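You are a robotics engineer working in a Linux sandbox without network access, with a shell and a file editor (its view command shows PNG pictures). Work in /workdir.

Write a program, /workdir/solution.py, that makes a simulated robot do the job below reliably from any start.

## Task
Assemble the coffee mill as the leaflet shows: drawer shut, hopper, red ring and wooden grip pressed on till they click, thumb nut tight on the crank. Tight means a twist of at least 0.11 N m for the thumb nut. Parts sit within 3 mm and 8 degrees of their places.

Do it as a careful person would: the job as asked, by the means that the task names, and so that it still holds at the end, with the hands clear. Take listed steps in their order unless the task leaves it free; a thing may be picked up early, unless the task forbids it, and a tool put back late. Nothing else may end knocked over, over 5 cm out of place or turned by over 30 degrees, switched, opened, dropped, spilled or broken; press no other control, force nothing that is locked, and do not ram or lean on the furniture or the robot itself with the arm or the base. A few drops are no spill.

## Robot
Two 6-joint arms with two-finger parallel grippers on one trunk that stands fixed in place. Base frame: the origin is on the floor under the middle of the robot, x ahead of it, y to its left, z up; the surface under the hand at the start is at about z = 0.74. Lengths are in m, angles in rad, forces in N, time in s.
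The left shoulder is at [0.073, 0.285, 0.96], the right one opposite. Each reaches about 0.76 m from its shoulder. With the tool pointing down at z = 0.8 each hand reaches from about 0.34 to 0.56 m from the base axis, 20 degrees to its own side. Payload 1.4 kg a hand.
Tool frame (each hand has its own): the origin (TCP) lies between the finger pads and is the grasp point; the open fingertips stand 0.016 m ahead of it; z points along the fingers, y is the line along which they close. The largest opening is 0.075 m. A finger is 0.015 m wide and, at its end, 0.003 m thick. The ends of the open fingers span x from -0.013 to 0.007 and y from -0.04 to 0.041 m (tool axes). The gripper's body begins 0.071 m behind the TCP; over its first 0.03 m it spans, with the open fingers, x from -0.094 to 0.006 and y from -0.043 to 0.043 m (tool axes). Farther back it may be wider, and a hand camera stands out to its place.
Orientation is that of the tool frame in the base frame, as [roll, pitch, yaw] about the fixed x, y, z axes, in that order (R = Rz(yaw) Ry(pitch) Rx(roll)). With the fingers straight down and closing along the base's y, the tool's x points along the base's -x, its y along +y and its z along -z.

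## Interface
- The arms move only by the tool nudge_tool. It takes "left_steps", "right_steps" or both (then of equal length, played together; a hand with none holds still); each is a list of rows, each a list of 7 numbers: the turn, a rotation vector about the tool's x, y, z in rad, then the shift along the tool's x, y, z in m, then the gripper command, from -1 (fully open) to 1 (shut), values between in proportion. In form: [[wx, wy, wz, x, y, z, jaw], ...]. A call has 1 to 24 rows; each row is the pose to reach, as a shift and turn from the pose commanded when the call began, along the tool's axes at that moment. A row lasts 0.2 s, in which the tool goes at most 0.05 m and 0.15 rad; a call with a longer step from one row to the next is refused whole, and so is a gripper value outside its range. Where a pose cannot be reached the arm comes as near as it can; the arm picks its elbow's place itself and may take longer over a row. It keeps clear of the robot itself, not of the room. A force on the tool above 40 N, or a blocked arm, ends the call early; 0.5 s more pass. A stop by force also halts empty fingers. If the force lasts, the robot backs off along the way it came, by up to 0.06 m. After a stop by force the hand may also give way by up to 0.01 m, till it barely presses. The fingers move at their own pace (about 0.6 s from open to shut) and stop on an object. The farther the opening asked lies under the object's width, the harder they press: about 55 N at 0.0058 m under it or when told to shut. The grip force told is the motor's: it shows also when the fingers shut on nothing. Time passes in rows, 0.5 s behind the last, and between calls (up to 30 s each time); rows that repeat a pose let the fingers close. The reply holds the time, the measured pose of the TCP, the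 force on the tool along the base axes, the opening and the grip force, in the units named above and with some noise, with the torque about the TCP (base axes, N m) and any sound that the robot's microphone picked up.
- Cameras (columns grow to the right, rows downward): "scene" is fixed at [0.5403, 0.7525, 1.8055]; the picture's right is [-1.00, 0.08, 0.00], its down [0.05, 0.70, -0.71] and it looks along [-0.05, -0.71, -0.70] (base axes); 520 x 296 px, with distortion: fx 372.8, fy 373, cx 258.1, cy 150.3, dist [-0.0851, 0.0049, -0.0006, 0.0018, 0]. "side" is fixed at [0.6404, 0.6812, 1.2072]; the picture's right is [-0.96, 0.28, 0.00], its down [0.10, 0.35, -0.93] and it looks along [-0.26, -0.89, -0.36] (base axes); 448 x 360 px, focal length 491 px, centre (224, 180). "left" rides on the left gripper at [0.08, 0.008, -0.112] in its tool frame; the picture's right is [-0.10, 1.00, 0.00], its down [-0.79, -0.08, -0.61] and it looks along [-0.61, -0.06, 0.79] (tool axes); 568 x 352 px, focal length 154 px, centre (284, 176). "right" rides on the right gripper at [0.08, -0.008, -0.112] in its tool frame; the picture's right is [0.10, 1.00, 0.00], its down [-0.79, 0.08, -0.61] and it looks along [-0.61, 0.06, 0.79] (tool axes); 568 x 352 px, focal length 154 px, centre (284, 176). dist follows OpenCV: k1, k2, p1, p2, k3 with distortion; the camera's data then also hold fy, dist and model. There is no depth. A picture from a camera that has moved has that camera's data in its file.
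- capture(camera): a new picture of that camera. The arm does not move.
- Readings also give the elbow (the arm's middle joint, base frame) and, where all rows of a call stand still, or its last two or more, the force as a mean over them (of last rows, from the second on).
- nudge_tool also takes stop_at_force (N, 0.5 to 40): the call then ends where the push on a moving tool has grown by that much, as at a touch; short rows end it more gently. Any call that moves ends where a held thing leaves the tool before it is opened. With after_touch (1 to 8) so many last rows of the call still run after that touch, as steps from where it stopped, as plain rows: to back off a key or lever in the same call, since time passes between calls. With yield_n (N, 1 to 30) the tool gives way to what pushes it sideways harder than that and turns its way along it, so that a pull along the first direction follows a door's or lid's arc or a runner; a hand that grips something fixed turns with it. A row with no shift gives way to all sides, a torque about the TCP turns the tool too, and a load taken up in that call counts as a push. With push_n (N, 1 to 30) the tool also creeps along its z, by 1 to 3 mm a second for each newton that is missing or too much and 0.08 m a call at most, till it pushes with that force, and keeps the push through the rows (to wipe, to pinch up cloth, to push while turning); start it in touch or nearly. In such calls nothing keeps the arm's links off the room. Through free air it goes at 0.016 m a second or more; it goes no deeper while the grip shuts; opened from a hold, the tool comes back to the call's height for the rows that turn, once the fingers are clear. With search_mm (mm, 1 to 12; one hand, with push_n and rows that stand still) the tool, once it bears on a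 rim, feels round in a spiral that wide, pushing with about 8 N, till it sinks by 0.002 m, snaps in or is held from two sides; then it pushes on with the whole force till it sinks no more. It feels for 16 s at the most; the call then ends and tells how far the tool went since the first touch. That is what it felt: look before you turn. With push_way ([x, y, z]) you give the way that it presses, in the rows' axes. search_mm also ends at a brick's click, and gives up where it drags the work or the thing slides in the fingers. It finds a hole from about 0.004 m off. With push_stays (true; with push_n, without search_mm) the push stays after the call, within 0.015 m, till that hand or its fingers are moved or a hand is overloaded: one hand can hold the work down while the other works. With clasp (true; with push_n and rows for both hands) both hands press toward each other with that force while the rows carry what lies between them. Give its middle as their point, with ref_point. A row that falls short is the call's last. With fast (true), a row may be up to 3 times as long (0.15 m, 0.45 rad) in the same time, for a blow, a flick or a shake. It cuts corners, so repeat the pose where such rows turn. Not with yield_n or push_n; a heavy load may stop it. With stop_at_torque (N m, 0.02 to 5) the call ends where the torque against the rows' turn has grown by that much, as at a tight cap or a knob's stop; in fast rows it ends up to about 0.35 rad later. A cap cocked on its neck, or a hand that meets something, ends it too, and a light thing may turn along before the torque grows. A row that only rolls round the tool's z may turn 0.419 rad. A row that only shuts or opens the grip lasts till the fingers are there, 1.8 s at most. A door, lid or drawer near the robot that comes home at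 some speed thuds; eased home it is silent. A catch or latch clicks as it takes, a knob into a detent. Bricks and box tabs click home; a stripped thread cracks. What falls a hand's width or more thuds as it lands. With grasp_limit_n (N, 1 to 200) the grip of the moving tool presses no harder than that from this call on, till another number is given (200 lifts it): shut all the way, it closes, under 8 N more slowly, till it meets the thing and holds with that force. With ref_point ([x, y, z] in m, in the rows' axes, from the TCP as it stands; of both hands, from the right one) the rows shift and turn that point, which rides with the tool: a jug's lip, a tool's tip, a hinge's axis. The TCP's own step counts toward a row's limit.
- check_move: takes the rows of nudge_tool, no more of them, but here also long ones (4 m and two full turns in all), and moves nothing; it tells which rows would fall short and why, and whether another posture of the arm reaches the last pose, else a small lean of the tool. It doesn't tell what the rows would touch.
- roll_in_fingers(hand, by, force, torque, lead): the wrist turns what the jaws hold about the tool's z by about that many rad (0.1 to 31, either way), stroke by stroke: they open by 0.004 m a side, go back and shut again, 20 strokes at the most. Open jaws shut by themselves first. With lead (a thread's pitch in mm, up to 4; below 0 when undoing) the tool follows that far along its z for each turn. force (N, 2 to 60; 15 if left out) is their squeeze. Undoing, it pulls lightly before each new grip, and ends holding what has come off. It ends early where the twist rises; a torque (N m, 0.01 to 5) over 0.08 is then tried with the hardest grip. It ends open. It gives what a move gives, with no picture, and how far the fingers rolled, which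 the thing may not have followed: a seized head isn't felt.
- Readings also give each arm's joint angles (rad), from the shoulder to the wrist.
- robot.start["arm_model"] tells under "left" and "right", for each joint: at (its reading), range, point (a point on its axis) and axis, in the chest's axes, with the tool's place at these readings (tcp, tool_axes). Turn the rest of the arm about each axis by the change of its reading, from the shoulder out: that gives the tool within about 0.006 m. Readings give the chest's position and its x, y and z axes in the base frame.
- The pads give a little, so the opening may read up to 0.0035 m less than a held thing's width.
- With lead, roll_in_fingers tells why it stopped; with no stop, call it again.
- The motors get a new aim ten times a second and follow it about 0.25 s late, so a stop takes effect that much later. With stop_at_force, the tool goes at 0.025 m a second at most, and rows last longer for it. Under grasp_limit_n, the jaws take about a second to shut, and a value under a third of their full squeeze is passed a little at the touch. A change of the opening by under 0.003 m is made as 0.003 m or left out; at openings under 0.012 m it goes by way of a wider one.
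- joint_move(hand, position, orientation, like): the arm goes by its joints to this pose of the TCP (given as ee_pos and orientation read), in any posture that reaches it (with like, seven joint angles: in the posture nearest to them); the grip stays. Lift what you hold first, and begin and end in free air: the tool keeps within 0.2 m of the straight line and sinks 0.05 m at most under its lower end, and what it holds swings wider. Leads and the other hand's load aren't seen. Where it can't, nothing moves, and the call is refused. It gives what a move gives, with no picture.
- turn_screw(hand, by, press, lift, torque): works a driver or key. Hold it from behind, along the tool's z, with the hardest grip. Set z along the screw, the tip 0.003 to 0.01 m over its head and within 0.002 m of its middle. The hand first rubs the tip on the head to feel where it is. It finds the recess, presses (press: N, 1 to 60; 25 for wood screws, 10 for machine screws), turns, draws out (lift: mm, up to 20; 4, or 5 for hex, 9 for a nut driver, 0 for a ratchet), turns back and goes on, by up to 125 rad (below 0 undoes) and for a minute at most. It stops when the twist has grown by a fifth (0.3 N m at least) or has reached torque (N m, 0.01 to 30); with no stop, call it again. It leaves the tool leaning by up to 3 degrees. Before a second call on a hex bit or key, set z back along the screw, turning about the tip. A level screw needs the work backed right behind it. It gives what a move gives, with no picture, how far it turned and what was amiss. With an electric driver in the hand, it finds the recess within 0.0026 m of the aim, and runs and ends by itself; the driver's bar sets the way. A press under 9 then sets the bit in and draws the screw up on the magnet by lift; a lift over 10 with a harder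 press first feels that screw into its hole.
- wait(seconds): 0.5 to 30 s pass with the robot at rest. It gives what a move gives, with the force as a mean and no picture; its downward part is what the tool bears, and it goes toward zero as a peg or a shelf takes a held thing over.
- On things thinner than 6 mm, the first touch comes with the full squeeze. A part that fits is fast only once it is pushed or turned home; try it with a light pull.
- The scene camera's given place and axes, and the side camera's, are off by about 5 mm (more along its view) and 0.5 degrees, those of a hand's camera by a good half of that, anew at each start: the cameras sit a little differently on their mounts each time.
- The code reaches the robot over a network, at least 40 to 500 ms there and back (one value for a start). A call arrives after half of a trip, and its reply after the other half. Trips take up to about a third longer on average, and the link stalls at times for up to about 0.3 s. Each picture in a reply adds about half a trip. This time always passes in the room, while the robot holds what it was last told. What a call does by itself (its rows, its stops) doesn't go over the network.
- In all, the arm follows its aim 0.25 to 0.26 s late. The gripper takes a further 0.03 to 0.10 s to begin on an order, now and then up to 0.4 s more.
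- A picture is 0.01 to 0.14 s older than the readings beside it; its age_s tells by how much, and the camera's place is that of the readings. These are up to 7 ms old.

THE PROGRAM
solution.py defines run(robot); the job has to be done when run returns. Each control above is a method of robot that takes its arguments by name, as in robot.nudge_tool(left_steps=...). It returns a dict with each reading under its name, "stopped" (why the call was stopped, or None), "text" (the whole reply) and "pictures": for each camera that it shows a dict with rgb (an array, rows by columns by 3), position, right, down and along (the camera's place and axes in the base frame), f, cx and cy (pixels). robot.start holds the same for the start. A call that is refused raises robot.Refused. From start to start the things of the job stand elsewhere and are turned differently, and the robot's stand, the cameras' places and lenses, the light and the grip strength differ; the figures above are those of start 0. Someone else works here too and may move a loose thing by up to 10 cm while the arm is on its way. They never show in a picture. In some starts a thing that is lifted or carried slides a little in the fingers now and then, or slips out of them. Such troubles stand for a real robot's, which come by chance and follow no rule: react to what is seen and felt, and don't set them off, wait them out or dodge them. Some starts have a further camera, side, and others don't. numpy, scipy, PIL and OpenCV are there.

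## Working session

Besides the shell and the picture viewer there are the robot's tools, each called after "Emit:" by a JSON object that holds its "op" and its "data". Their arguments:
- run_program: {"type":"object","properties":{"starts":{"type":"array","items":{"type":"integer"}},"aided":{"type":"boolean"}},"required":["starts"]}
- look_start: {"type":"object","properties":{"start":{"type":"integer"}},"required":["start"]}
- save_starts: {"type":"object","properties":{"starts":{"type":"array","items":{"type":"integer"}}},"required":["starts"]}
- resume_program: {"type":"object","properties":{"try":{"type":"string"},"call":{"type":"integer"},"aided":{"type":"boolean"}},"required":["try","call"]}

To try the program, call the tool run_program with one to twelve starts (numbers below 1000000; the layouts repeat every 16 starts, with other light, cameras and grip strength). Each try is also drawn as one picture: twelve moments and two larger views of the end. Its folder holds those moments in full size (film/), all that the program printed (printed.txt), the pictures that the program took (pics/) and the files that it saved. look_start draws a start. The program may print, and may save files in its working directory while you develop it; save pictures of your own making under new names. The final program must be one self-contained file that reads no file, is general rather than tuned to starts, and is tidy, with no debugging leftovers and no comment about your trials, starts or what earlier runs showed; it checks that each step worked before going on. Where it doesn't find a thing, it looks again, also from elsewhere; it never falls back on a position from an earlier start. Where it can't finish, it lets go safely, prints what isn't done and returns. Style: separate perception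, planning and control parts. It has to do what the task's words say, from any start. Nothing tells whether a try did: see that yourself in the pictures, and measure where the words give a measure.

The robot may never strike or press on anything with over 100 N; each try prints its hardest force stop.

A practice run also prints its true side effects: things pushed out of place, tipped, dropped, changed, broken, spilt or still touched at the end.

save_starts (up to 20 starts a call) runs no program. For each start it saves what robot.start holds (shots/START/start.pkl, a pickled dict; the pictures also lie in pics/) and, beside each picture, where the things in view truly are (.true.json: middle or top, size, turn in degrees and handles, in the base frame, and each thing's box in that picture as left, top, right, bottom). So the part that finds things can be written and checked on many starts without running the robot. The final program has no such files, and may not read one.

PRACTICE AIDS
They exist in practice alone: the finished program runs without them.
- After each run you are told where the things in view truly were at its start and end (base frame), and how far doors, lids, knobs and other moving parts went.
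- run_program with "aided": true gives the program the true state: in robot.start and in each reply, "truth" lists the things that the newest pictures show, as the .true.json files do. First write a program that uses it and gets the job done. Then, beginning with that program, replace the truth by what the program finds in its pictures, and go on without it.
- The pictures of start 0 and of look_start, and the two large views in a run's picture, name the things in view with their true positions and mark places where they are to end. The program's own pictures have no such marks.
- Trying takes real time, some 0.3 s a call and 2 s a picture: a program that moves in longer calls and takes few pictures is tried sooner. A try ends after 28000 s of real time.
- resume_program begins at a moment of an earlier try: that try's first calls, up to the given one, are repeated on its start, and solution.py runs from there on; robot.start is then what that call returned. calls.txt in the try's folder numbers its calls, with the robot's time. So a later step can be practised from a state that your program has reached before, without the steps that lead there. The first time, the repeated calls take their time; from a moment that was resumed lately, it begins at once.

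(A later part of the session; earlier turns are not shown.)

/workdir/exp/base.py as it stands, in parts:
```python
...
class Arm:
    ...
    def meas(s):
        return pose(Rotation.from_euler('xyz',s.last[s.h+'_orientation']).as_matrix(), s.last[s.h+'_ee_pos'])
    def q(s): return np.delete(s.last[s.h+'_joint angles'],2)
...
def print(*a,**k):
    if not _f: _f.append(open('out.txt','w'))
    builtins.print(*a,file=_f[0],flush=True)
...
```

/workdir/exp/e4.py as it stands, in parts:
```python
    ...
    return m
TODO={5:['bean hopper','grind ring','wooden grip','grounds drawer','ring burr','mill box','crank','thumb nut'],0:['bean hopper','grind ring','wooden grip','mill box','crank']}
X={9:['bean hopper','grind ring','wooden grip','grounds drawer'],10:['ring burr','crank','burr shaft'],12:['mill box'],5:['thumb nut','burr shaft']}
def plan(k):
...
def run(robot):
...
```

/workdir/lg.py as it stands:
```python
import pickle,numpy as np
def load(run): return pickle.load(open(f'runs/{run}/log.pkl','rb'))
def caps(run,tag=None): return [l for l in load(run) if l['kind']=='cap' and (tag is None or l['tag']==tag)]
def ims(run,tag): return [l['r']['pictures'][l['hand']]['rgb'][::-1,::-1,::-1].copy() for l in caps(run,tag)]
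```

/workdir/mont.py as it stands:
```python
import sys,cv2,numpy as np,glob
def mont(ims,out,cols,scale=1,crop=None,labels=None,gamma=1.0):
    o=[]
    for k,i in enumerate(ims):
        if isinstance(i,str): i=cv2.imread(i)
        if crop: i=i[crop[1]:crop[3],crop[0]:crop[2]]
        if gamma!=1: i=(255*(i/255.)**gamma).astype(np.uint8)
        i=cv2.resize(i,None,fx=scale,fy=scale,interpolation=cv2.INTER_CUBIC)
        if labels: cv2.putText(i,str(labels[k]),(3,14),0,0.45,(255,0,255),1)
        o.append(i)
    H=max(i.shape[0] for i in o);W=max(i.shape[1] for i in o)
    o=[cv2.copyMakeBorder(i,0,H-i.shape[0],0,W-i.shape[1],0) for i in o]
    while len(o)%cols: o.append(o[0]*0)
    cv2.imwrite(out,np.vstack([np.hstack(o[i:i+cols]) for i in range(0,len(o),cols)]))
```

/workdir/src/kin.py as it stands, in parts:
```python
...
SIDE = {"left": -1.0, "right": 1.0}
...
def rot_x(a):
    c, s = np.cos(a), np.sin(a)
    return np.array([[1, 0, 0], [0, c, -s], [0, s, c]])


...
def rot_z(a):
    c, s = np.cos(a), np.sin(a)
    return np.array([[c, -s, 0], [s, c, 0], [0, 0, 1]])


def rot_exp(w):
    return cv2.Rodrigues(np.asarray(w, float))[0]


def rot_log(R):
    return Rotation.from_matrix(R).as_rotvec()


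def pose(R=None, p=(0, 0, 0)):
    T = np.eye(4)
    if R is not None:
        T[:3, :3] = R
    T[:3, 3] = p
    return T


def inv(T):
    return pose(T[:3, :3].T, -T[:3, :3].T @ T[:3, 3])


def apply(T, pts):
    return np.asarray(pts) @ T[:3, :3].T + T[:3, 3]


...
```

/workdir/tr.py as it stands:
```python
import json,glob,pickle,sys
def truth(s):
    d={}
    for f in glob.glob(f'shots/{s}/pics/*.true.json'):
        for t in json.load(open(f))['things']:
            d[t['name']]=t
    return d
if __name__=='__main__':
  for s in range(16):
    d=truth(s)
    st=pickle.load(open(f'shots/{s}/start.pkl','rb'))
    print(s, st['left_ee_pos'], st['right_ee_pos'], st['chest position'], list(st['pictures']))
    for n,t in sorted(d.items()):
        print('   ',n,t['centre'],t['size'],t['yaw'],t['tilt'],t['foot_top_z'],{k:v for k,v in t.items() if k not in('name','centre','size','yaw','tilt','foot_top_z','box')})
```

View /workdir/v/a.png

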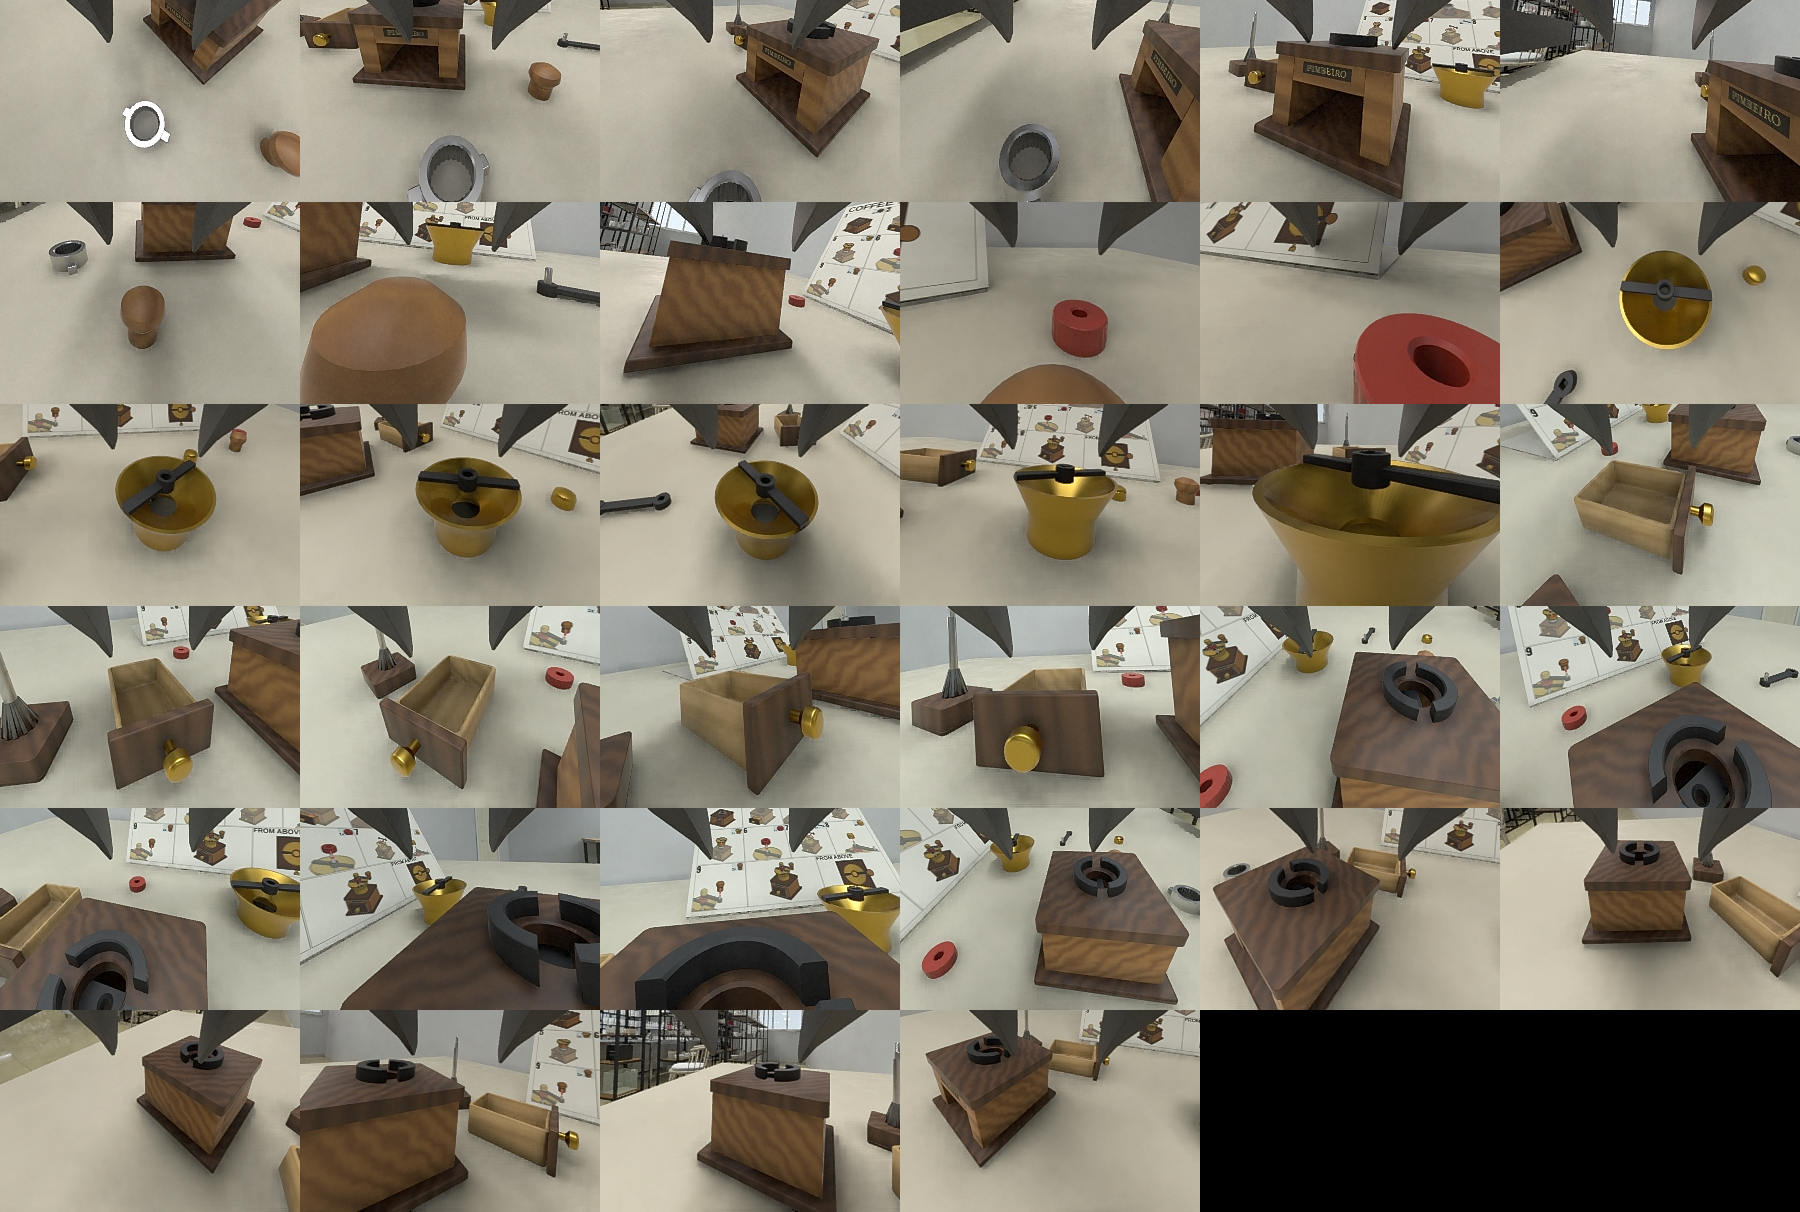

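```bash
cd /workdir; cat > src/solid.py <<'E'


# ---------------------------------------------------------------- solids

TABLE, WALNUT, CHERRY, BEECH, IRON, STEEL, BRASS, RED, HAND = range(9)
EDGE_STEP = 0.0015


class Hull:
    """Convex solid round some corners (mm)."""

    def __init__(self, corners, material, counts=None):
        self.material = material
        self.corners = v = np.asarray(corners, float) / 1000
        hull = ConvexHull(v)
        eq = hull.equations
        self.planes = eq[np.unique(eq.round(6) + 0.0, axis=0, return_index=True)[1]]
        self.ridges = {}
        for f, near in enumerate(hull.neighbors):
            for g in near[(near > f) & (eq[near, :3] @ eq[f, :3] < 0.99999)]:
                ends = tuple(np.intersect1d(hull.simplices[f], hull.simplices[g]))
                self.ridges[ends] = (eq[f, :3], eq[g, :3])
        rows = []
        for (i, j), (n1, n2) in sorted(self.ridges.items()):
            length = np.linalg.norm(v[j] - v[i])
            rows += [(v[i] + (v[j] - v[i]) * s, (v[j] - v[i]) / length, n1, n2) for s in spaced(length)]
        self.rim = np.array(rows)

    def edges(self, eye):
        p, t, n1, n2 = self.rim.transpose(1, 0, 2)
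        a, b = ((eye - p) * n1).sum(1) > 0, ((eye - p) * n2).sum(1) > 0
        return p, t, a | b

    def cast(self, eye, rays):
        slope = rays @ self.planes[:, :3].T
        slope[slope == 0] = 1e-12
        t = -(self.planes[:, :3] @ eye + self.planes[:, 3]) / slope
        near = np.where(slope < 0, t, -np.inf).max(1)
        far = np.where(slope > 0, t, np.inf).min(1)
        return np.where((near < far) & (near > 0), near, np.inf)


class Lathe:
    """Solid of revolution: a profile of (radius, height) in mm, counter-clockwise."""

    def __init__(self, profile, material, at=(0, 0, 0), axes=None, slot=0.0):
        self.material, self.slot = material, slot / 2000
        self.place = pose(axes, np.array(at) / 1000)
        self.a = np.asarray(profile, float) / 1000
        self.b = np.roll(self.a, -1, 0)
        pts, tangents = [], []
        for r, z in self.a[self.a[:, 0] > 0]:
            angle = 2 * np.pi * spaced(2 * np.pi * r)
            c, s = np.cos(angle), np.sin(angle)
            pts.append(np.c_[r * c, r * s, z + 0 * c])
            tangents.append(np.c_[-s, c, 0 * c])
        self.rings = np.vstack(pts), np.vstack(tangents)
        solid = (self.a[:, 0] > 0) | (self.b[:, 0] > 0)
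        self.a, self.b = self.a[solid], self.b[solid]
        self.flanks = np.array([[*(a + (b - a) * s), *((b - a) / np.linalg.norm(b - a))]
                                for a, b in zip(self.a, self.b) if b[1] > a[1] + 1e-5
                                for s in spaced(1.5 * np.linalg.norm(b - a))])
        self.corners = apply(self.place, self.rings[0][::4])

    def edges(self, eye):
        e = apply(inv(self.place), eye)
        r, z, dr, dz = np.tile(self.flanks, (2, 1)).T
        cosine = (r + (e[2] - z) * dr / dz) / (np.hypot(e[0], e[1]) + 1e-9)
        angle = np.arctan2(e[1], e[0]) + np.repeat([1, -1], len(self.flanks)) * np.arccos(np.clip(cosine, -1, 1))
        c, s = np.cos(angle), np.sin(angle)
        p = np.vstack([self.rings[0], np.c_[r * c, r * s, z]])
        t = np.vstack([self.rings[1], np.c_[dr * c, dr * s, dz]])
        real = np.r_[np.ones(len(self.rings[0]), bool), np.abs(cosine) < 1] & (np.abs(p[:, 1]) >= self.slot)
        return apply(self.place, p), t @ self.place[:3, :3].T, real

    def cast(self, eye, rays):
        e, d = apply(inv(self.place), eye), rays @ self.place[:3, :3]
        flat, cross, off = d[:, 0] ** 2 + d[:, 1] ** 2, d[:, :2] @ e[:2], e[:2] @ e[:2]
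        level = np.abs(self.a[:, 1] - self.b[:, 1]) < 1e-5
        with np.errstate(divide="ignore", invalid="ignore"):
            (r0, z0), (r1, _) = self.a[level].T[..., None], self.b[level].T[..., None]
            t = (z0 - e[2]) / d[:, 2]
            rr = off + t * (2 * cross + t * flat)
            hits = [np.where((rr - r0 ** 2) * (rr - r1 ** 2) <= 0, t, -1)]
            (r0, z0), (r1, z1) = self.a[~level].T[..., None], self.b[~level].T[..., None]
            k = (r1 - r0) / (z1 - z0)
            at_eye, rate = r0 + k * (e[2] - z0), k * d[:, 2]
            a, b = flat - rate ** 2, cross - at_eye * rate
            root = np.sqrt(b * b - a * (off - at_eye ** 2))
            for t in ((-b - root) / a, (-b + root) / a):
                z = e[2] + t * d[:, 2]
                hits.append(np.where((z - z0) * (z - z1) <= 0, t, -1))
        t = np.vstack(hits)
        return np.where((t > 0) & (np.abs(e[1] + t * d[:, 1]) >= self.slot), t, np.inf).min(0)


class Shape:
    """A rigid thing made of solids."""

    def __init__(self, *solids):
        self.solids = solids
        self.bounds = [bounding_ball(s.corners) for s in solids]
        self.corners = np.vstack([s.corners for s in solids])
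        self.middle, self.radius = bounding_ball(self.corners)


def spaced(length):
    n = max(1, int(round(length / EDGE_STEP)))
    return (np.arange(n) + 0.5) / n


def bounding_ball(pts):
    middle = (pts.min(0) + pts.max(0)) / 2
    return middle, np.linalg.norm(pts - middle, axis=1).max() + 0.001


def block(x, y, z, material):
    return Hull([(a, b, c) for a in x for b in y for c in z], material)


def cast(bodies, eye, rays):
    """For unit rays from `eye`: distance, material and number of the nearest (shape, pose)."""
    depth = np.full(len(rays), np.inf)
    material, owner = np.full(len(rays), TABLE), np.full(len(rays), -1)
    for k, (shape, T) in enumerate(bodies):
        to = apply(T, shape.middle) - eye
        near = np.flatnonzero(to @ to - np.maximum(rays @ to, 0) ** 2 < shape.radius ** 2)
        if not len(near):
            continue
        e, d = apply(inv(T), eye), rays[near] @ T[:3, :3]
        for solid, (middle, radius) in zip(shape.solids, shape.bounds):
            to = middle - e
            some = np.flatnonzero(to @ to - (d @ to) ** 2 < radius ** 2)
            if len(some):
                t = solid.cast(e, d[some])
                hit = t < depth[near[some]]
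                index = near[some[hit]]
                depth[index], material[index], owner[index] = t[hit], solid.material, k
    return depth, material, owner
E
cat > modelfit.py <<'E'
# offline: parametric shapes + edge matching for measuring parts and arm errors
exec(open('/workdir/src/kin.py').read())
from scipy.spatial import ConvexHull
exec(open('/workdir/src/solid.py').read())
import json,os
from lg import *
from tr import truth
from mont import mont
np.set_printoptions(precision=2,suppress=True,linewidth=200)
pm=lambda a:(-a,a)
P0={'box':dict(pl=64,plh=8,bd=54,bh=76,tp=58,th=86,ch=96,co=26,ci=19.5,ow=35,oh=50,ho=15),
'drawer':dict(w=34,b=60.5,f=-34,h=40,pw=39,pf=-40,ph=45,kz=22,kr=9,k0=-53,k1=-60.5,sr=4,wi=30,bi=56.5,fi=-30),
'burr':dict(ro=18.5,ri=13.5,h=20,lx=26,lw=3.5,lh=8),
'shaft':dict(c0=18,cr=12.5,c1=43,ct=6,r=5,s0=98,s=3.5,s1=110,tr=3,t1=121,h=123.5),
'block':dict(w=28,h=23),
'crank':dict(x0=-34.5,r0=9.5,h0=10,x1=36,r1=8,h1=10,w=5,a0=4,a1=10,pr=3,ph=24),
'hopper':dict(r0=29,r1=29,z1=22,r2=45,z2=50,z3=52,ri=42,bw=5,b0=52,b1=56,bl=45,hr=8.5,h0=49,h1=61),
'ring':dict(r=14,h=13.5,ri=5),
'nut':dict(r=11.5,z1=13,r2=11,r3=9.5,z3=17,h=19),
'grip':dict(r0=10,r1=11,z1=6,r2=10,z2=14,r3=15,z3=26,r4=13,z4=32,h=36)}
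def build(n,p):
    g=type('o',(),p)
    if n=='box': return Shape(block(pm(g.pl),pm(g.pl),(0,g.plh),WALNUT),block((-g.bd,-g.ow),pm(g.bd),(g.plh,g.bh),CHERRY),block((g.ow,g.bd),pm(g.bd),(g.plh,g.bh),CHERRY),block(pm(g.ow),pm(g.bd),(g.oh,g.bh),CHERRY),block(pm(g.ow),(45,g.bd),(g.plh,g.oh),CHERRY),block(pm(g.ow),(-g.bd+.3,45),(g.plh,g.oh),WALNUT),block(pm(g.tp),pm(g.tp),(g.bh,g.th),WALNUT),Lathe([(g.ci,g.th),(g.co,g.th),(g.co,g.ch),(g.ci,g.ch)],IRON,slot=10))
    if n=='drawer': return Shape(block(pm(g.w),(g.f,g.b),(0,g.h),BEECH),block(pm(g.pw),(g.pf,g.f),(0,g.ph),WALNUT),Lathe([(0,g.k1),(g.kr,g.k1),(g.kr,g.k0),(g.sr,g.k0+3),(g.sr,g.pf),(0,g.pf)],BRASS,(0,0,g.kz),rot_x(-np.pi/2)))
    if n=='burr': return Shape(Lathe([(g.ri,0),(g.ro,0),(g.ro,g.h),(g.ri,g.h)],STEEL),Lathe([(g.ri-.3,0),(g.ri,0),(g.ri,g.h-.1)],IRON),block((-g.lx,-18),pm(g.lw),(0,g.lh),STEEL),block((18,g.lx),pm(g.lw),(0,g.lh),STEEL))
    if n=='shaft': return Shape(Lathe([(0,g.c0),(g.cr,g.c0),(g.ct,g.c1),(0,g.c1)],IRON),Lathe([(0,g.c1),(g.r,g.c1),(g.r,g.s0),(0,g.s0)],STEEL),block(pm(g.s),pm(g.s),(g.s0,g.s1),STEEL),Lathe([(0,g.s1),(g.tr,g.s1),(g.tr,g.t1),(1.5,g.h),(0,g.h)],STEEL))
    if n=='block': return Shape(block(pm(g.w),pm(g.w),(0,g.h),WALNUT))
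    if n=='crank': return Shape(Lathe([(0,0),(g.r0,0),(g.r0,g.h0),(0,g.h0)],IRON,(g.x0,0,0)),Lathe([(0,0),(g.r1,0),(g.r1,g.h1),(0,g.h1)],IRON,(g.x1,0,0)),block((g.x0,g.x1),pm(g.w),(g.a0,g.a1),IRON),Lathe([(0,g.h1),(g.pr,g.h1),(g.pr,g.ph),(0,g.ph)],STEEL,(g.x1,0,0)))
    if n=='hopper': return Shape(Lathe([(0,0),(g.r0,0),(g.r1,g.z1),(g.r2,g.z2),(g.ri,g.z3),(14,24),(0,24)],BRASS),block(pm(g.bl),pm(g.bw),(g.b0,g.b1),IRON),Lathe([(0,g.h0),(g.hr,g.h0),(g.hr,g.h1),(0,g.h1)],IRON))
    if n=='ring': return Shape(Lathe([(g.ri,0),(g.r,0),(g.r,g.h),(g.ri,g.h)],RED))
    if n=='nut': return Shape(Lathe([(0,0),(g.r,0),(g.r2,g.z1),(g.r3,g.z3),(0,g.h)],BRASS))
    if n=='grip': return Shape(Lathe([(0,0),(g.r0,0),(g.r1,g.z1),(g.r2,g.z2),(g.r3,g.z3),(g.r4,g.z4),(5,g.h-.5),(0,g.h)],CHERRY))
PAR=json.load(open('/workdir/par.json')) if os.path.exists('/workdir/par.json') else {}
PAR={n:{**P0[n],**PAR.get(n,{})} for n in P0}
SH={n:build(n,p) for n,p in PAR.items()}
NAME={'mill box':'box','grounds drawer':'drawer','ring burr':'burr','burr shaft':'shaft','crank':'crank','bean hopper':'hopper','grind ring':'ring','thumb nut':'nut','wooden grip':'grip'}
def tposes(k,tl=()):
    d=truth(k%16); d.update({t['name']:t for t in tl})
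    o={NAME[n]:pose(rot_z(np.radians(t['yaw'])),[*t['centre'][:2],.745 if n=='burr shaft' else .74]) for n,t in d.items() if n in NAME}
    o['block']=o['shaft'].copy();o['block'][2,3]=.74
    return o
COL=np.array([[1,1,1],[.36,.28,.27],[.6,.42,.27],[.75,.62,.42],[.22,.23,.26],[.7,.72,.8],[.62,.48,.12],[.85,.28,.28],[.25,.25,.26]])
class V:
    def __init__(s,pic):
        s.im=pic['rgb'].astype('f4'); s.T=pose(Rotation.from_matrix(np.c_[pic['right'],pic['down'],pic['along']]).as_matrix(),pic['position']); s.T0=s.T.copy()
        s.f=pic['f'];s.c=np.array([pic['cx'],pic['cy']])-.5
        s.mask=np.zeros(s.im.shape[:2],'u1'); s.mask[3:-3,3:-3]=1
    def proj(s,X):
        Q=apply(inv(s.T),X); z=np.maximum(Q[:,2:],1e-3); return Q[:,:2]/z*s.f+s.c,Q
    def rays(s,u):
        d=np.c_[(u-s.c)/s.f,np.ones(len(u))]@s.T[:3,:3].T; return d/np.linalg.norm(d,axis=1)[:,None]
def handmask(v,h):
    for P in ([[238,138],[125,235],[165,300],[205,352],[340,352],[412,238],[325,143],[308,160],[308,225],[248,220],[252,150]],):
        P=np.array(P)
        if h=='left': P[:,0]=568-P[:,0]
        cv2.fillPoly(v.mask,[P],0)
def rawedges(sh,T,eye):
    e=apply(inv(T),eye); E=[s.edges(e) for s in sh.solids]
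    return apply(T,np.vstack([x[0] for x in E])),np.vstack([x[1] for x in E])@T[:3,:3].T,np.concatenate([x[2] for x in E])
def outline(v,bodies,gap=2.0):
    eye=v.T[:3,3];R=[rawedges(s,T,eye) for s,T in bodies]
    X=np.vstack([r[0] for r in R]);t=np.vstack([r[1] for r in R]);ok=np.concatenate([r[2] for r in R])
    own=np.concatenate([np.full(len(r[0]),k) for k,r in enumerate(R)]);idx=np.concatenate([np.arange(len(r[0])) for r in R])
    u,Q=v.proj(X);H,W=v.mask.shape
    ui=np.clip(u.round(),0,[W-1,H-1]).astype(int)
    ok&=(Q[:,2]>.015)&(v.mask[ui[:,1],ui[:,0]]>0)
    X,t,own,idx,u=X[ok],t[ok],own[ok],idx[ok],u[ok]
    d=np.linalg.norm(X-eye,axis=1)
    ok=cast(bodies,eye,(X-eye)/d[:,None])[0]>d-.0007
    X,t,own,idx,u=X[ok],t[ok],own[ok],idx[ok],u[ok]
    tt=v.proj(X+t*1e-4)[0]-u;tt/=np.linalg.norm(tt,axis=1)[:,None]+1e-12;n=np.c_[-tt[:,1],tt[:,0]]
    m=cast(bodies,eye,v.rays(np.vstack([u+n*s for s in(-2,-.15,.15,2)])))[1].reshape(4,-1)
    ok=(m[1]!=m[2])&(m[0]==m[1])&(m[2]==m[3])
    i=np.flatnonzero(ok); i=i[np.unique((u[i]/gap).astype(int)@[1,1000],return_index=True)[1]]
    return dict(X=X[i],u=u[i],n=n[i],own=own[i],idx=idx[i],m=m[1:3,i].T)
def profiles(v,o,R):
    s=np.arange(-R-1,R+1.01,.5);u,n=o['u'],o['n'];t=np.c_[n[:,1],-n[:,0]]
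    pr=0
    for a in(-.8,0,.8):
        p=((u+a*t)[:,None]+s[None,:,None]*n[:,None]).astype('f4')
        pr=pr+cv2.remap(v.im,p[...,0],p[...,1],cv2.INTER_CUBIC,borderMode=cv2.BORDER_REPLICATE)/3
    g=pr[:,2:]-pr[:,:-2]
    c=COL[o['m'][:,1]]-COL[o['m'][:,0]]
    W=np.eye(3)*2-np.ones((3,3))/3
    g=g@W;c=c@W;c/=np.linalg.norm(c,axis=1)[:,None]+1e-9
    sc=np.einsum('nsc,nc->ns',g,c)
    st=(o['m']==STEEL).any(1)&(o['m']==TABLE).any(1)
    sc[st]=np.linalg.norm(g[st],axis=2)
    return s[1:-1],sc
def match(v,o,R):
    s,sc=profiles(v,o,R)
    pk=(sc[:,1:-1]>=sc[:,2:])&(sc[:,1:-1]>sc[:,:-2])
    val=np.where(pk,sc[:,1:-1],0)*np.exp(-.5*(s[1:-1]/(R*.7))**2)
    k=val.argmax(1)+1;i=np.arange(len(k));a,b,c=sc[i,k-1],sc[i,k],sc[i,k+1]
    off=s[k]+.25*(a-c)/np.minimum(a-2*b+c,-1e-6)
    w=np.where(val.max(1)>4,b**2/(b**2+25**2),0)
    return np.where(w>0,off,0),w
def grad(v,o):
    Q=apply(inv(v.T),o['X']);n=o['n']
    return (np.c_[n,-(n*Q[:,:2]).sum(1)/Q[:,2]]*v.f/Q[:,2:])@v.T[:3,:3].T
def twist(T,x,c=None):
    c=T[:3,3] if c is None else c
    R=rot_exp(x[3:]); return pose(R,c-R@c+x[:3])@T
def fitcam(v,bodies,Rs=(16,12,8,6,4,3,2,2),sp=.005,sr=.05):
    T0=v.T.copy()
    for R in Rs:
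        o=outline(v,bodies)
        if len(o['u'])<20: v.q=0;v.H=np.zeros((6,6));v.n=0;return
        off,w=match(v,o,R);g=grad(v,o);J=-np.c_[g,np.cross(o['X']-v.T[:3,3],g)]
        x0=np.r_[v.T[:3,3]-T0[:3,3],rot_log(v.T[:3,:3]@T0[:3,:3].T)];Pi=np.diag([sp**-2]*3+[sr**-2]*3);x=np.zeros(6)
        for sg in(R,R/2,R/4,R/4):
            ww=w/(1+((off-J@x)/sg)**2)**2/(R/2)**2;v.H=J.T*ww@J
            x=np.linalg.solve(v.H+Pi,J.T@(ww*off)-Pi@x0)
        v.T=twist(v.T,x)
    v.q=((abs(off-J@x)<1)&(w>.1)).mean();v.n=len(off)
def draw(v,bodies,S=2,gam=.8):
    im=cv2.resize((255*(v.im/255)**gam).astype('u1')[...,::-1],None,fx=S,fy=S,interpolation=cv2.INTER_CUBIC)
    o=outline(v,bodies,1.5)
    for u in o['u']: cv2.circle(im,tuple(((u+.5)*S-.5).round().astype(int)),0 if S<4 else 1,(0,255,0),-1)
    return im[::-1,::-1].copy()
def views(run):
    k=int(run.split('start')[1]);out=[];last=None;tl={}
    for l in load(run):
        tl.update({t['name']:t for t in l['r'].get('truth',[])})
        if l['kind']!='cap': last=l['r'];continue
        h=l['hand']
        if h not in l['r']['pictures']: continue
        v=V(l['r']['pictures'][h]);handmask(v,h);v.h=h;v.tag=l['tag'];v.poses=tposes(k,tl.values());v.read=last;v.cmd=l['cmd'];v.run=run
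        v.tool=pose(Rotation.from_euler('xyz',last[h+'_orientation']).as_matrix(),last[h+'_ee_pos']);out.append(v)
    return out
def bod(v): return [(SH[n],T) for n,T in v.poses.items()]
E
cat > /tmp/f.py <<'E'
import sys;sys.path.insert(0,'/workdir')
from modelfit import *
import time
vs=views('006_start5')
t=time.time()
for v in vs:
    fitcam(v,bod(v))
print(time.time()-t)
for v in vs[::3]:
    E=v.T@inv(v.T0);D=inv(v.tool)@E@v.tool
    print(v.h,v.tag[:8],v.n,round(v.q,2),D[:3,3]*1e3,np.degrees(rot_log(D[:3,:3])))
for h in SIDE: print(np.mean([inv(v.tool)@v.T0 for v in vs if v.h==h],0).round(4).tolist())
mont([draw(v,bod(v))[250:] for v in vs[7:50:12]],'v/a.png',2,scale=.8)
E
python3 /tmp/f.py
```

```text
5.472686529159546
left grind ri 408 0.65 [ 1.9   1.96 -1.74] [-0.49  2.07 -1.21]
left grounds  667 0.56 [-1.61 -5.11 -2.27] [ 0.03  0.99 -1.24]
left grounds  981 0.46 [ 0.34 -3.35 -0.66] [ 0.47  0.31 -1.45]
left mill box 591 0.67 [ 1.19  1.11 -0.45] [-0.42  1.71 -1.07]
left mill box 432 0.69 [-0.8   1.85  2.91] [-0.57  1.63 -0.41]
left mill box 864 0.65 [-3.8   1.37  2.  ] [-1.11  1.26 -0.58]
right bean hop 579 0.72 [  1.12 -10.64  10.01] [-1.03  2.71 -1.01]
right wooden g 652 0.83 [ -0.69 -11.14   5.42] [-0.84  1.86 -0.49]
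right wooden g 542 0.61 [ 5.2  -7.28  3.35] [-1.76  1.76  0.  ]
right ring bur 769 0.82 [  1.47 -12.74   9.68] [-0.56  2.41 -0.8 ]
right ring bur 555 0.52 [ 4.64 -5.84  1.92] [-2.72  1.55  0.91]
right crank 406 0.78 [-2.84 -3.57  6.29] [ 2.69  1.81 -1.39]
right crank 299 0.73 [ 3.56 -6.11  4.97] [ 3.5   1.57 -0.97]
right thumb nu 317 0.8 [-2.19 -5.36  7.06] [ 0.5   2.28 -1.66]
right thumb nu 387 0.58 [ 1.74 -4.06  5.24] [ 0.88  3.13 -1.49]
right press 237 0.91 [-4.99 -0.58 -0.04] [-1.78  1.75 -1.21]
[[-0.0972, -0.7874, -0.6087, 0.0796], [0.9953, -0.0772, -0.059, 0.0082], [-0.0005, -0.6115, 0.7912, -0.1111], [0.0, 0.0, 0.0, 1.0]]
[[0.0977, -0.7871, -0.609, 0.0805], [0.9952, 0.0768, 0.0604, -0.0074], [-0.0008, -0.612, 0.7908, -0.1112], [0.0, 0.0, 0.0, 1.0]]
```

View /workdir/v/a.png

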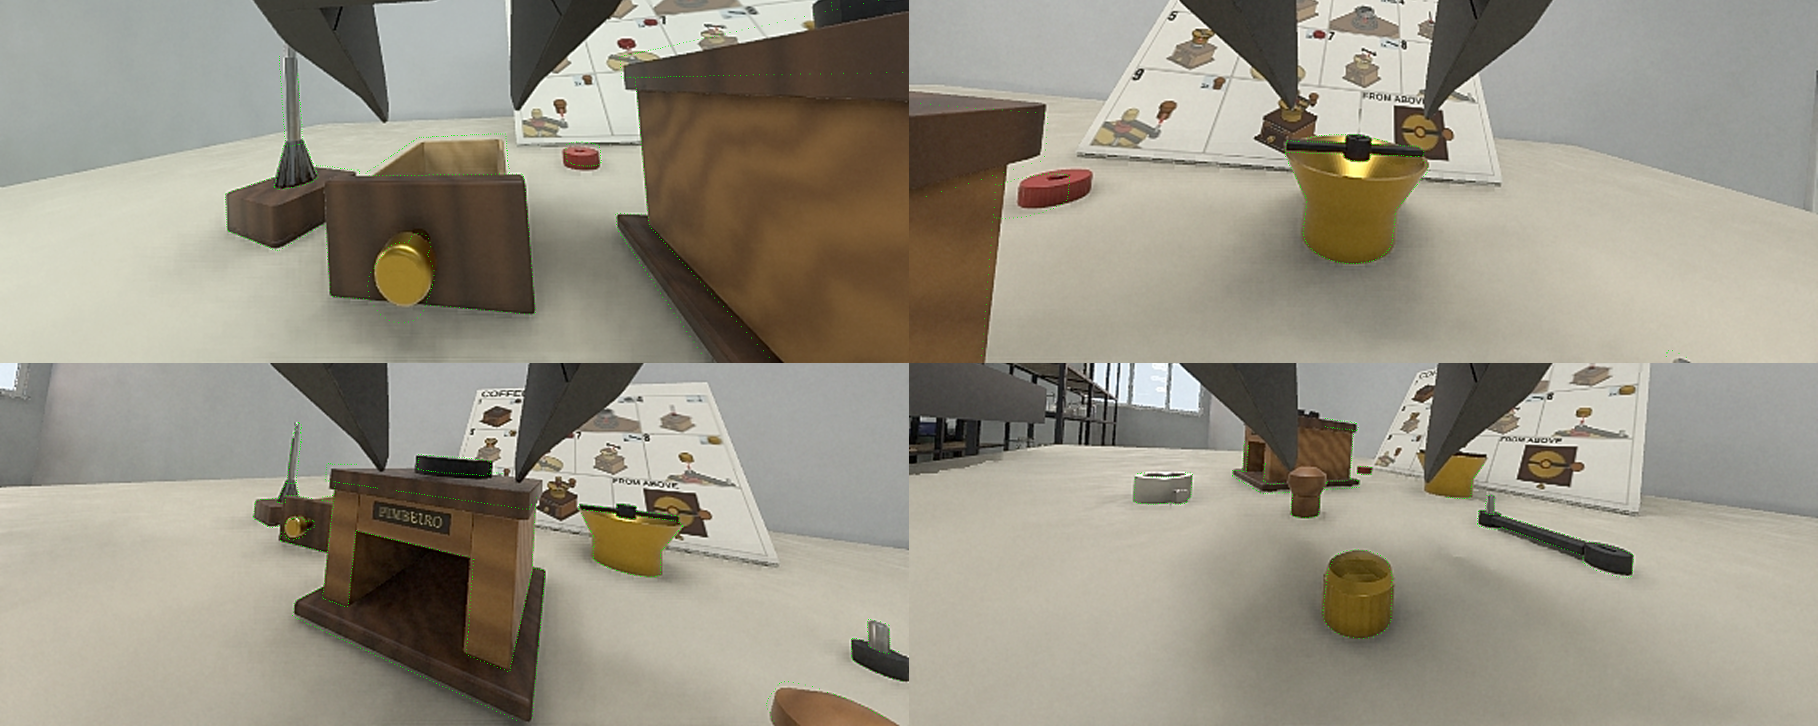

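```bash
cd /workdir; cat > ba.py <<'E'
import modelfit as M
from modelfit import *
import scipy.sparse as sp
def variants(n,p):
    rec=[];orig=M.spaced
    def r(l): s=orig(l);rec.append(s);return s
    M.spaced=r;base=build(n,p);out={}
    for k in p:
        it=iter(rec);M.spaced=lambda l:next(it)
        out[k]=build(n,{**p,k:p[k]+.005})
    M.spaced=orig;return base,out
def ba(vs,Rs,tight={},free=None):
    keys=[(n,k) for n in PAR for k in PAR[n]];ki={k:i for i,k in enumerate(keys)};N=len(keys)
    oi={};fi={}
    for v in vs:
        v.i=N;N+=6;v.ok={}
        if not hasattr(v,'p0'): v.p0=dict(v.poses);v.f0=v.f
        for n,T in v.p0.items():
            k=(int(v.run.split('start')[1])%16,n,tuple(T[:2,3].round(3)));v.ok[n]=k
            if k not in oi: oi[k]=N;N+=3
        if (v.run,v.h) not in fi: fi[v.run,v.h]=N;N+=1
    X=np.zeros(N);sig=np.ones(N)
    for k,i in ki.items(): sig[i]=tight.get(k,1.0);X[i]=PAR[k[0]][k[1]]-P0[k[0]][k[1]]
    for i in oi.values(): sig[i:i+3]=[1e-4,1e-4,.002]
    for i in fi.values(): sig[i]=.5
    for v in vs: sig[v.i:v.i+6]=[.003]*3+[.02]*3
    for R in Rs:
        var={}
        for n in PAR: SH[n],var[n]=variants(n,PAR[n])
        Js=[];offs=[];ws=[]
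        for v in vs:
            o=outline(v,bod(v))
            if len(o['u'])<30: v.q=0;continue
            off,w=match(v,o,R);g=grad(v,o);J=np.zeros((len(g),N));eye=v.T[:3,3]
            v.q=((abs(off)<1)&(w>.1)).mean();v.n=len(off);v.res=(o,off,w)
            J[:,v.i:v.i+6]=Jc=-np.c_[g,np.cross(o['X']-eye,g)];v.H=Jc.T*(w*(abs(off)<1))@Jc
            J[:,fi[v.run,v.h]]=((o['u']-v.c)*o['n']).sum(1)/v.f
            for b,(n,T) in enumerate(v.poses.items()):
                m=o['own']==b
                if not m.any(): continue
                i=oi[v.ok[n]];J[m,i:i+3]=np.c_[g[m,:2],np.cross(o['X'][m]-T[:3,3],g[m])[:,2]]
                for k,s in var[n].items():
                    J[m,ki[n,k]]=((rawedges(s,T,eye)[0][o['idx'][m]]-o['X'][m])*g[m]).sum(1)/.005
            Js.append(sp.csr_matrix(J));offs.append(off);ws.append(w*np.clip(np.linalg.norm(g,axis=1)/1200,.1,1)**2)
        J=sp.vstack(Js);off=np.concatenate(offs);w=np.concatenate(ws);x=np.zeros(N)
        for sg in(R,R/2,R/3):
            ww=w/(1+((off-J@x)/sg)**2)**2
            H=(J.T@sp.diags(ww)@J).toarray()+np.diag(sig**-2.);x=np.linalg.solve(H,J.T@(ww*off)-X/sig**2)
        X+=x
        for k,i in ki.items(): PAR[k[0]][k[1]]+=x[i]
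        for v in vs:
            v.T=twist(v.T,x[v.i:v.i+6]);X[v.i:v.i+6]=0;v.f=v.f0+X[fi[v.run,v.h]]
            for n,T in v.p0.items(): a=X[oi[v.ok[n]]:][:3];v.poses[n]=twist(T,np.array([a[0],a[1],0,0,0,a[2]]))
        print(R,round(np.median(abs(off[w>.3])),3),end='; ')
    for n in PAR: SH[n]=build(n,PAR[n]);print(n,' '.join(f'{k}={x:.1f}' for k,x in PAR[n].items()))
    print({k:round(float(X[i]),2) for k,i in fi.items()})
if __name__=='__main__':
    vs=views('006_start5')+views('006_start0')+views('004_start5')
    for v in vs: fitcam(v,bod(v))
    vs=[v for v in vs if v.q>.35 and not (v.run=='006_start0' and 84<v.read['time']<85) and not (v.run=='006_start5' and 11<v.read['time']<12)]
    ba(vs,[8,8,6,4,3,2,2,1.5])
    json.dump(PAR,open('par.json','w'));pickle.dump(vs,open('/tmp/vs.pkl','wb'))
E
sed -i "s/kz=22,kr=9,k0=-53/kz=25,kr=9,k0=-53/; s/bh=76/bh=73/; s/lx=26,lw=3.5,lh=8/lx=26,lw=3.5,lh=8/" modelfit.py; time python3 ba.py
```

```text
8 0.603; 8 0.315; 6 0.3; 4 0.28; 3 0.25; 2 0.225; 2 0.203; 1.5 0.192; box pl=62.8 plh=9.4 bd=53.8 bh=71.0 tp=57.3 th=83.1 ch=94.8 co=27.4 ci=20.0 ow=33.7 oh=49.8 ho=15.0
drawer w=31.8 b=59.3 f=-33.6 h=38.0 pw=38.6 pf=-40.9 ph=43.8 kz=23.4 kr=8.6 k0=-51.8 k1=-59.2 sr=2.7 wi=30.0 bi=56.5 fi=-30.0
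burr ro=19.0 ri=13.7 h=18.7 lx=26.3 lw=3.9 lh=7.9
shaft c0=18.4 cr=12.5 c1=45.0 ct=5.0 r=4.0 s0=98.3 s=2.6 s1=110.1 tr=1.7 t1=121.5 h=122.3
block w=27.7 h=22.1
crank x0=-34.2 r0=9.1 h0=9.5 x1=35.8 r1=7.9 h1=9.9 w=5.7 a0=0.5 a1=8.3 pr=2.9 ph=23.1
hopper r0=31.3 r1=30.2 z1=20.4 r2=45.8 z2=50.4 z3=51.0 ri=42.0 bw=4.7 b0=50.8 b1=55.2 bl=44.6 hr=8.8 h0=46.9 h1=60.2
ring r=15.0 h=12.2 ri=4.5
nut r=11.7 z1=11.1 r2=11.9 r3=10.4 z3=15.6 h=18.6
grip r0=11.0 r1=10.9 z1=5.9 r2=10.9 z2=15.2 r3=14.9 z3=23.4 r4=13.9 z4=30.4 h=37.0
{('006_start5', 'left'): -0.18, ('006_start5', 'right'): 0.06, ('006_start0', 'right'): 0.07, ('004_start5', 'right'): -0.04, ('004_start5', 'left'): 0.15}
real	0m39.673s
user	0m38.634s
sys	0m0.991s
```

```bash
cd /workdir; cat >> modelfit.py <<'E'
def zoom(v,bodies,c,rad_,size=380,over=True,gam=.7):
    # virtual upright camera looking at c
    eye=v.T[:3,3];z=c-eye;d=np.linalg.norm(z);z=z/d;x=np.cross(z,[0,0,1.]);x/=np.linalg.norm(x);y=np.cross(z,x)
    g=np.linspace(-rad_,rad_,size);P=c+g[None,:,None]*x+g[:,None,None]*y
    u=v.proj(P.reshape(-1,3))[0].reshape(size,size,2).astype('f4')
    im=cv2.remap((255*(v.im/255)**gam).astype('u1'),u[...,0],u[...,1],cv2.INTER_CUBIC)[...,::-1].copy()
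    if over:
        X=outline(v,bodies,1.)['X']-eye;X=X[X@z>0];X=X*(d/(X@z))[:,None]
        for a,b in zip(X@x,X@y): cv2.circle(im,(int(round((a/rad_+1)*(size-1)/2)),int(round((b/rad_+1)*(size-1)/2))),1,(0,255,0),-1)
    return im
E
cat > /tmp/z.py <<'E'
import sys;sys.path.insert(0,'/workdir')
from modelfit import *
vs=pickle.load(open('/tmp/vs.pkl','rb'))
o=[]
for n,c,r,k in eval(sys.argv[1]):
    c=np.array(c)/1e3;cand=[]
    for v in vs:
        C=apply(v.poses[n],c);u,Q=v.proj(C+np.vstack([np.eye(3),-np.eye(3)])*r*.6e-3)
        if (Q[:,2]>0).all() and (u>0).all() and (u<[567,351]).all() and v.mask[u[:,1].astype(int),u[:,0].astype(int)].mean()>.8: cand.append((Q[:,2].mean(),len(cand),v,C))
    cand.sort()
    for i in k: _,_,v,C=cand[i];o.append(zoom(v,bod(v),C,r/1e3,320))
mont(o,'v/a.png',5)
E
python3 /tmp/z.py "[('ring',(0,0,7),20,(0,1)),('nut',(0,0,9),18,(0,1)),('grip',(0,0,18),25,(0,2)),('burr',(0,0,10),32,(0,2)),('crank',(-30,0,5),22,(0,)),('crank',(30,0,10),22,(0,)),('hopper',(0,0,30),55,(1,3)),('shaft',(0,0,110),18,(0,3)),('shaft',(0,0,25),40,(1,)),('box',(0,0,90),40,(1,)),('box',(0,-54,40),75,(0,3)),('drawer',(0,-10,22),65,(0,2))]"
```

```text
(no output)
```

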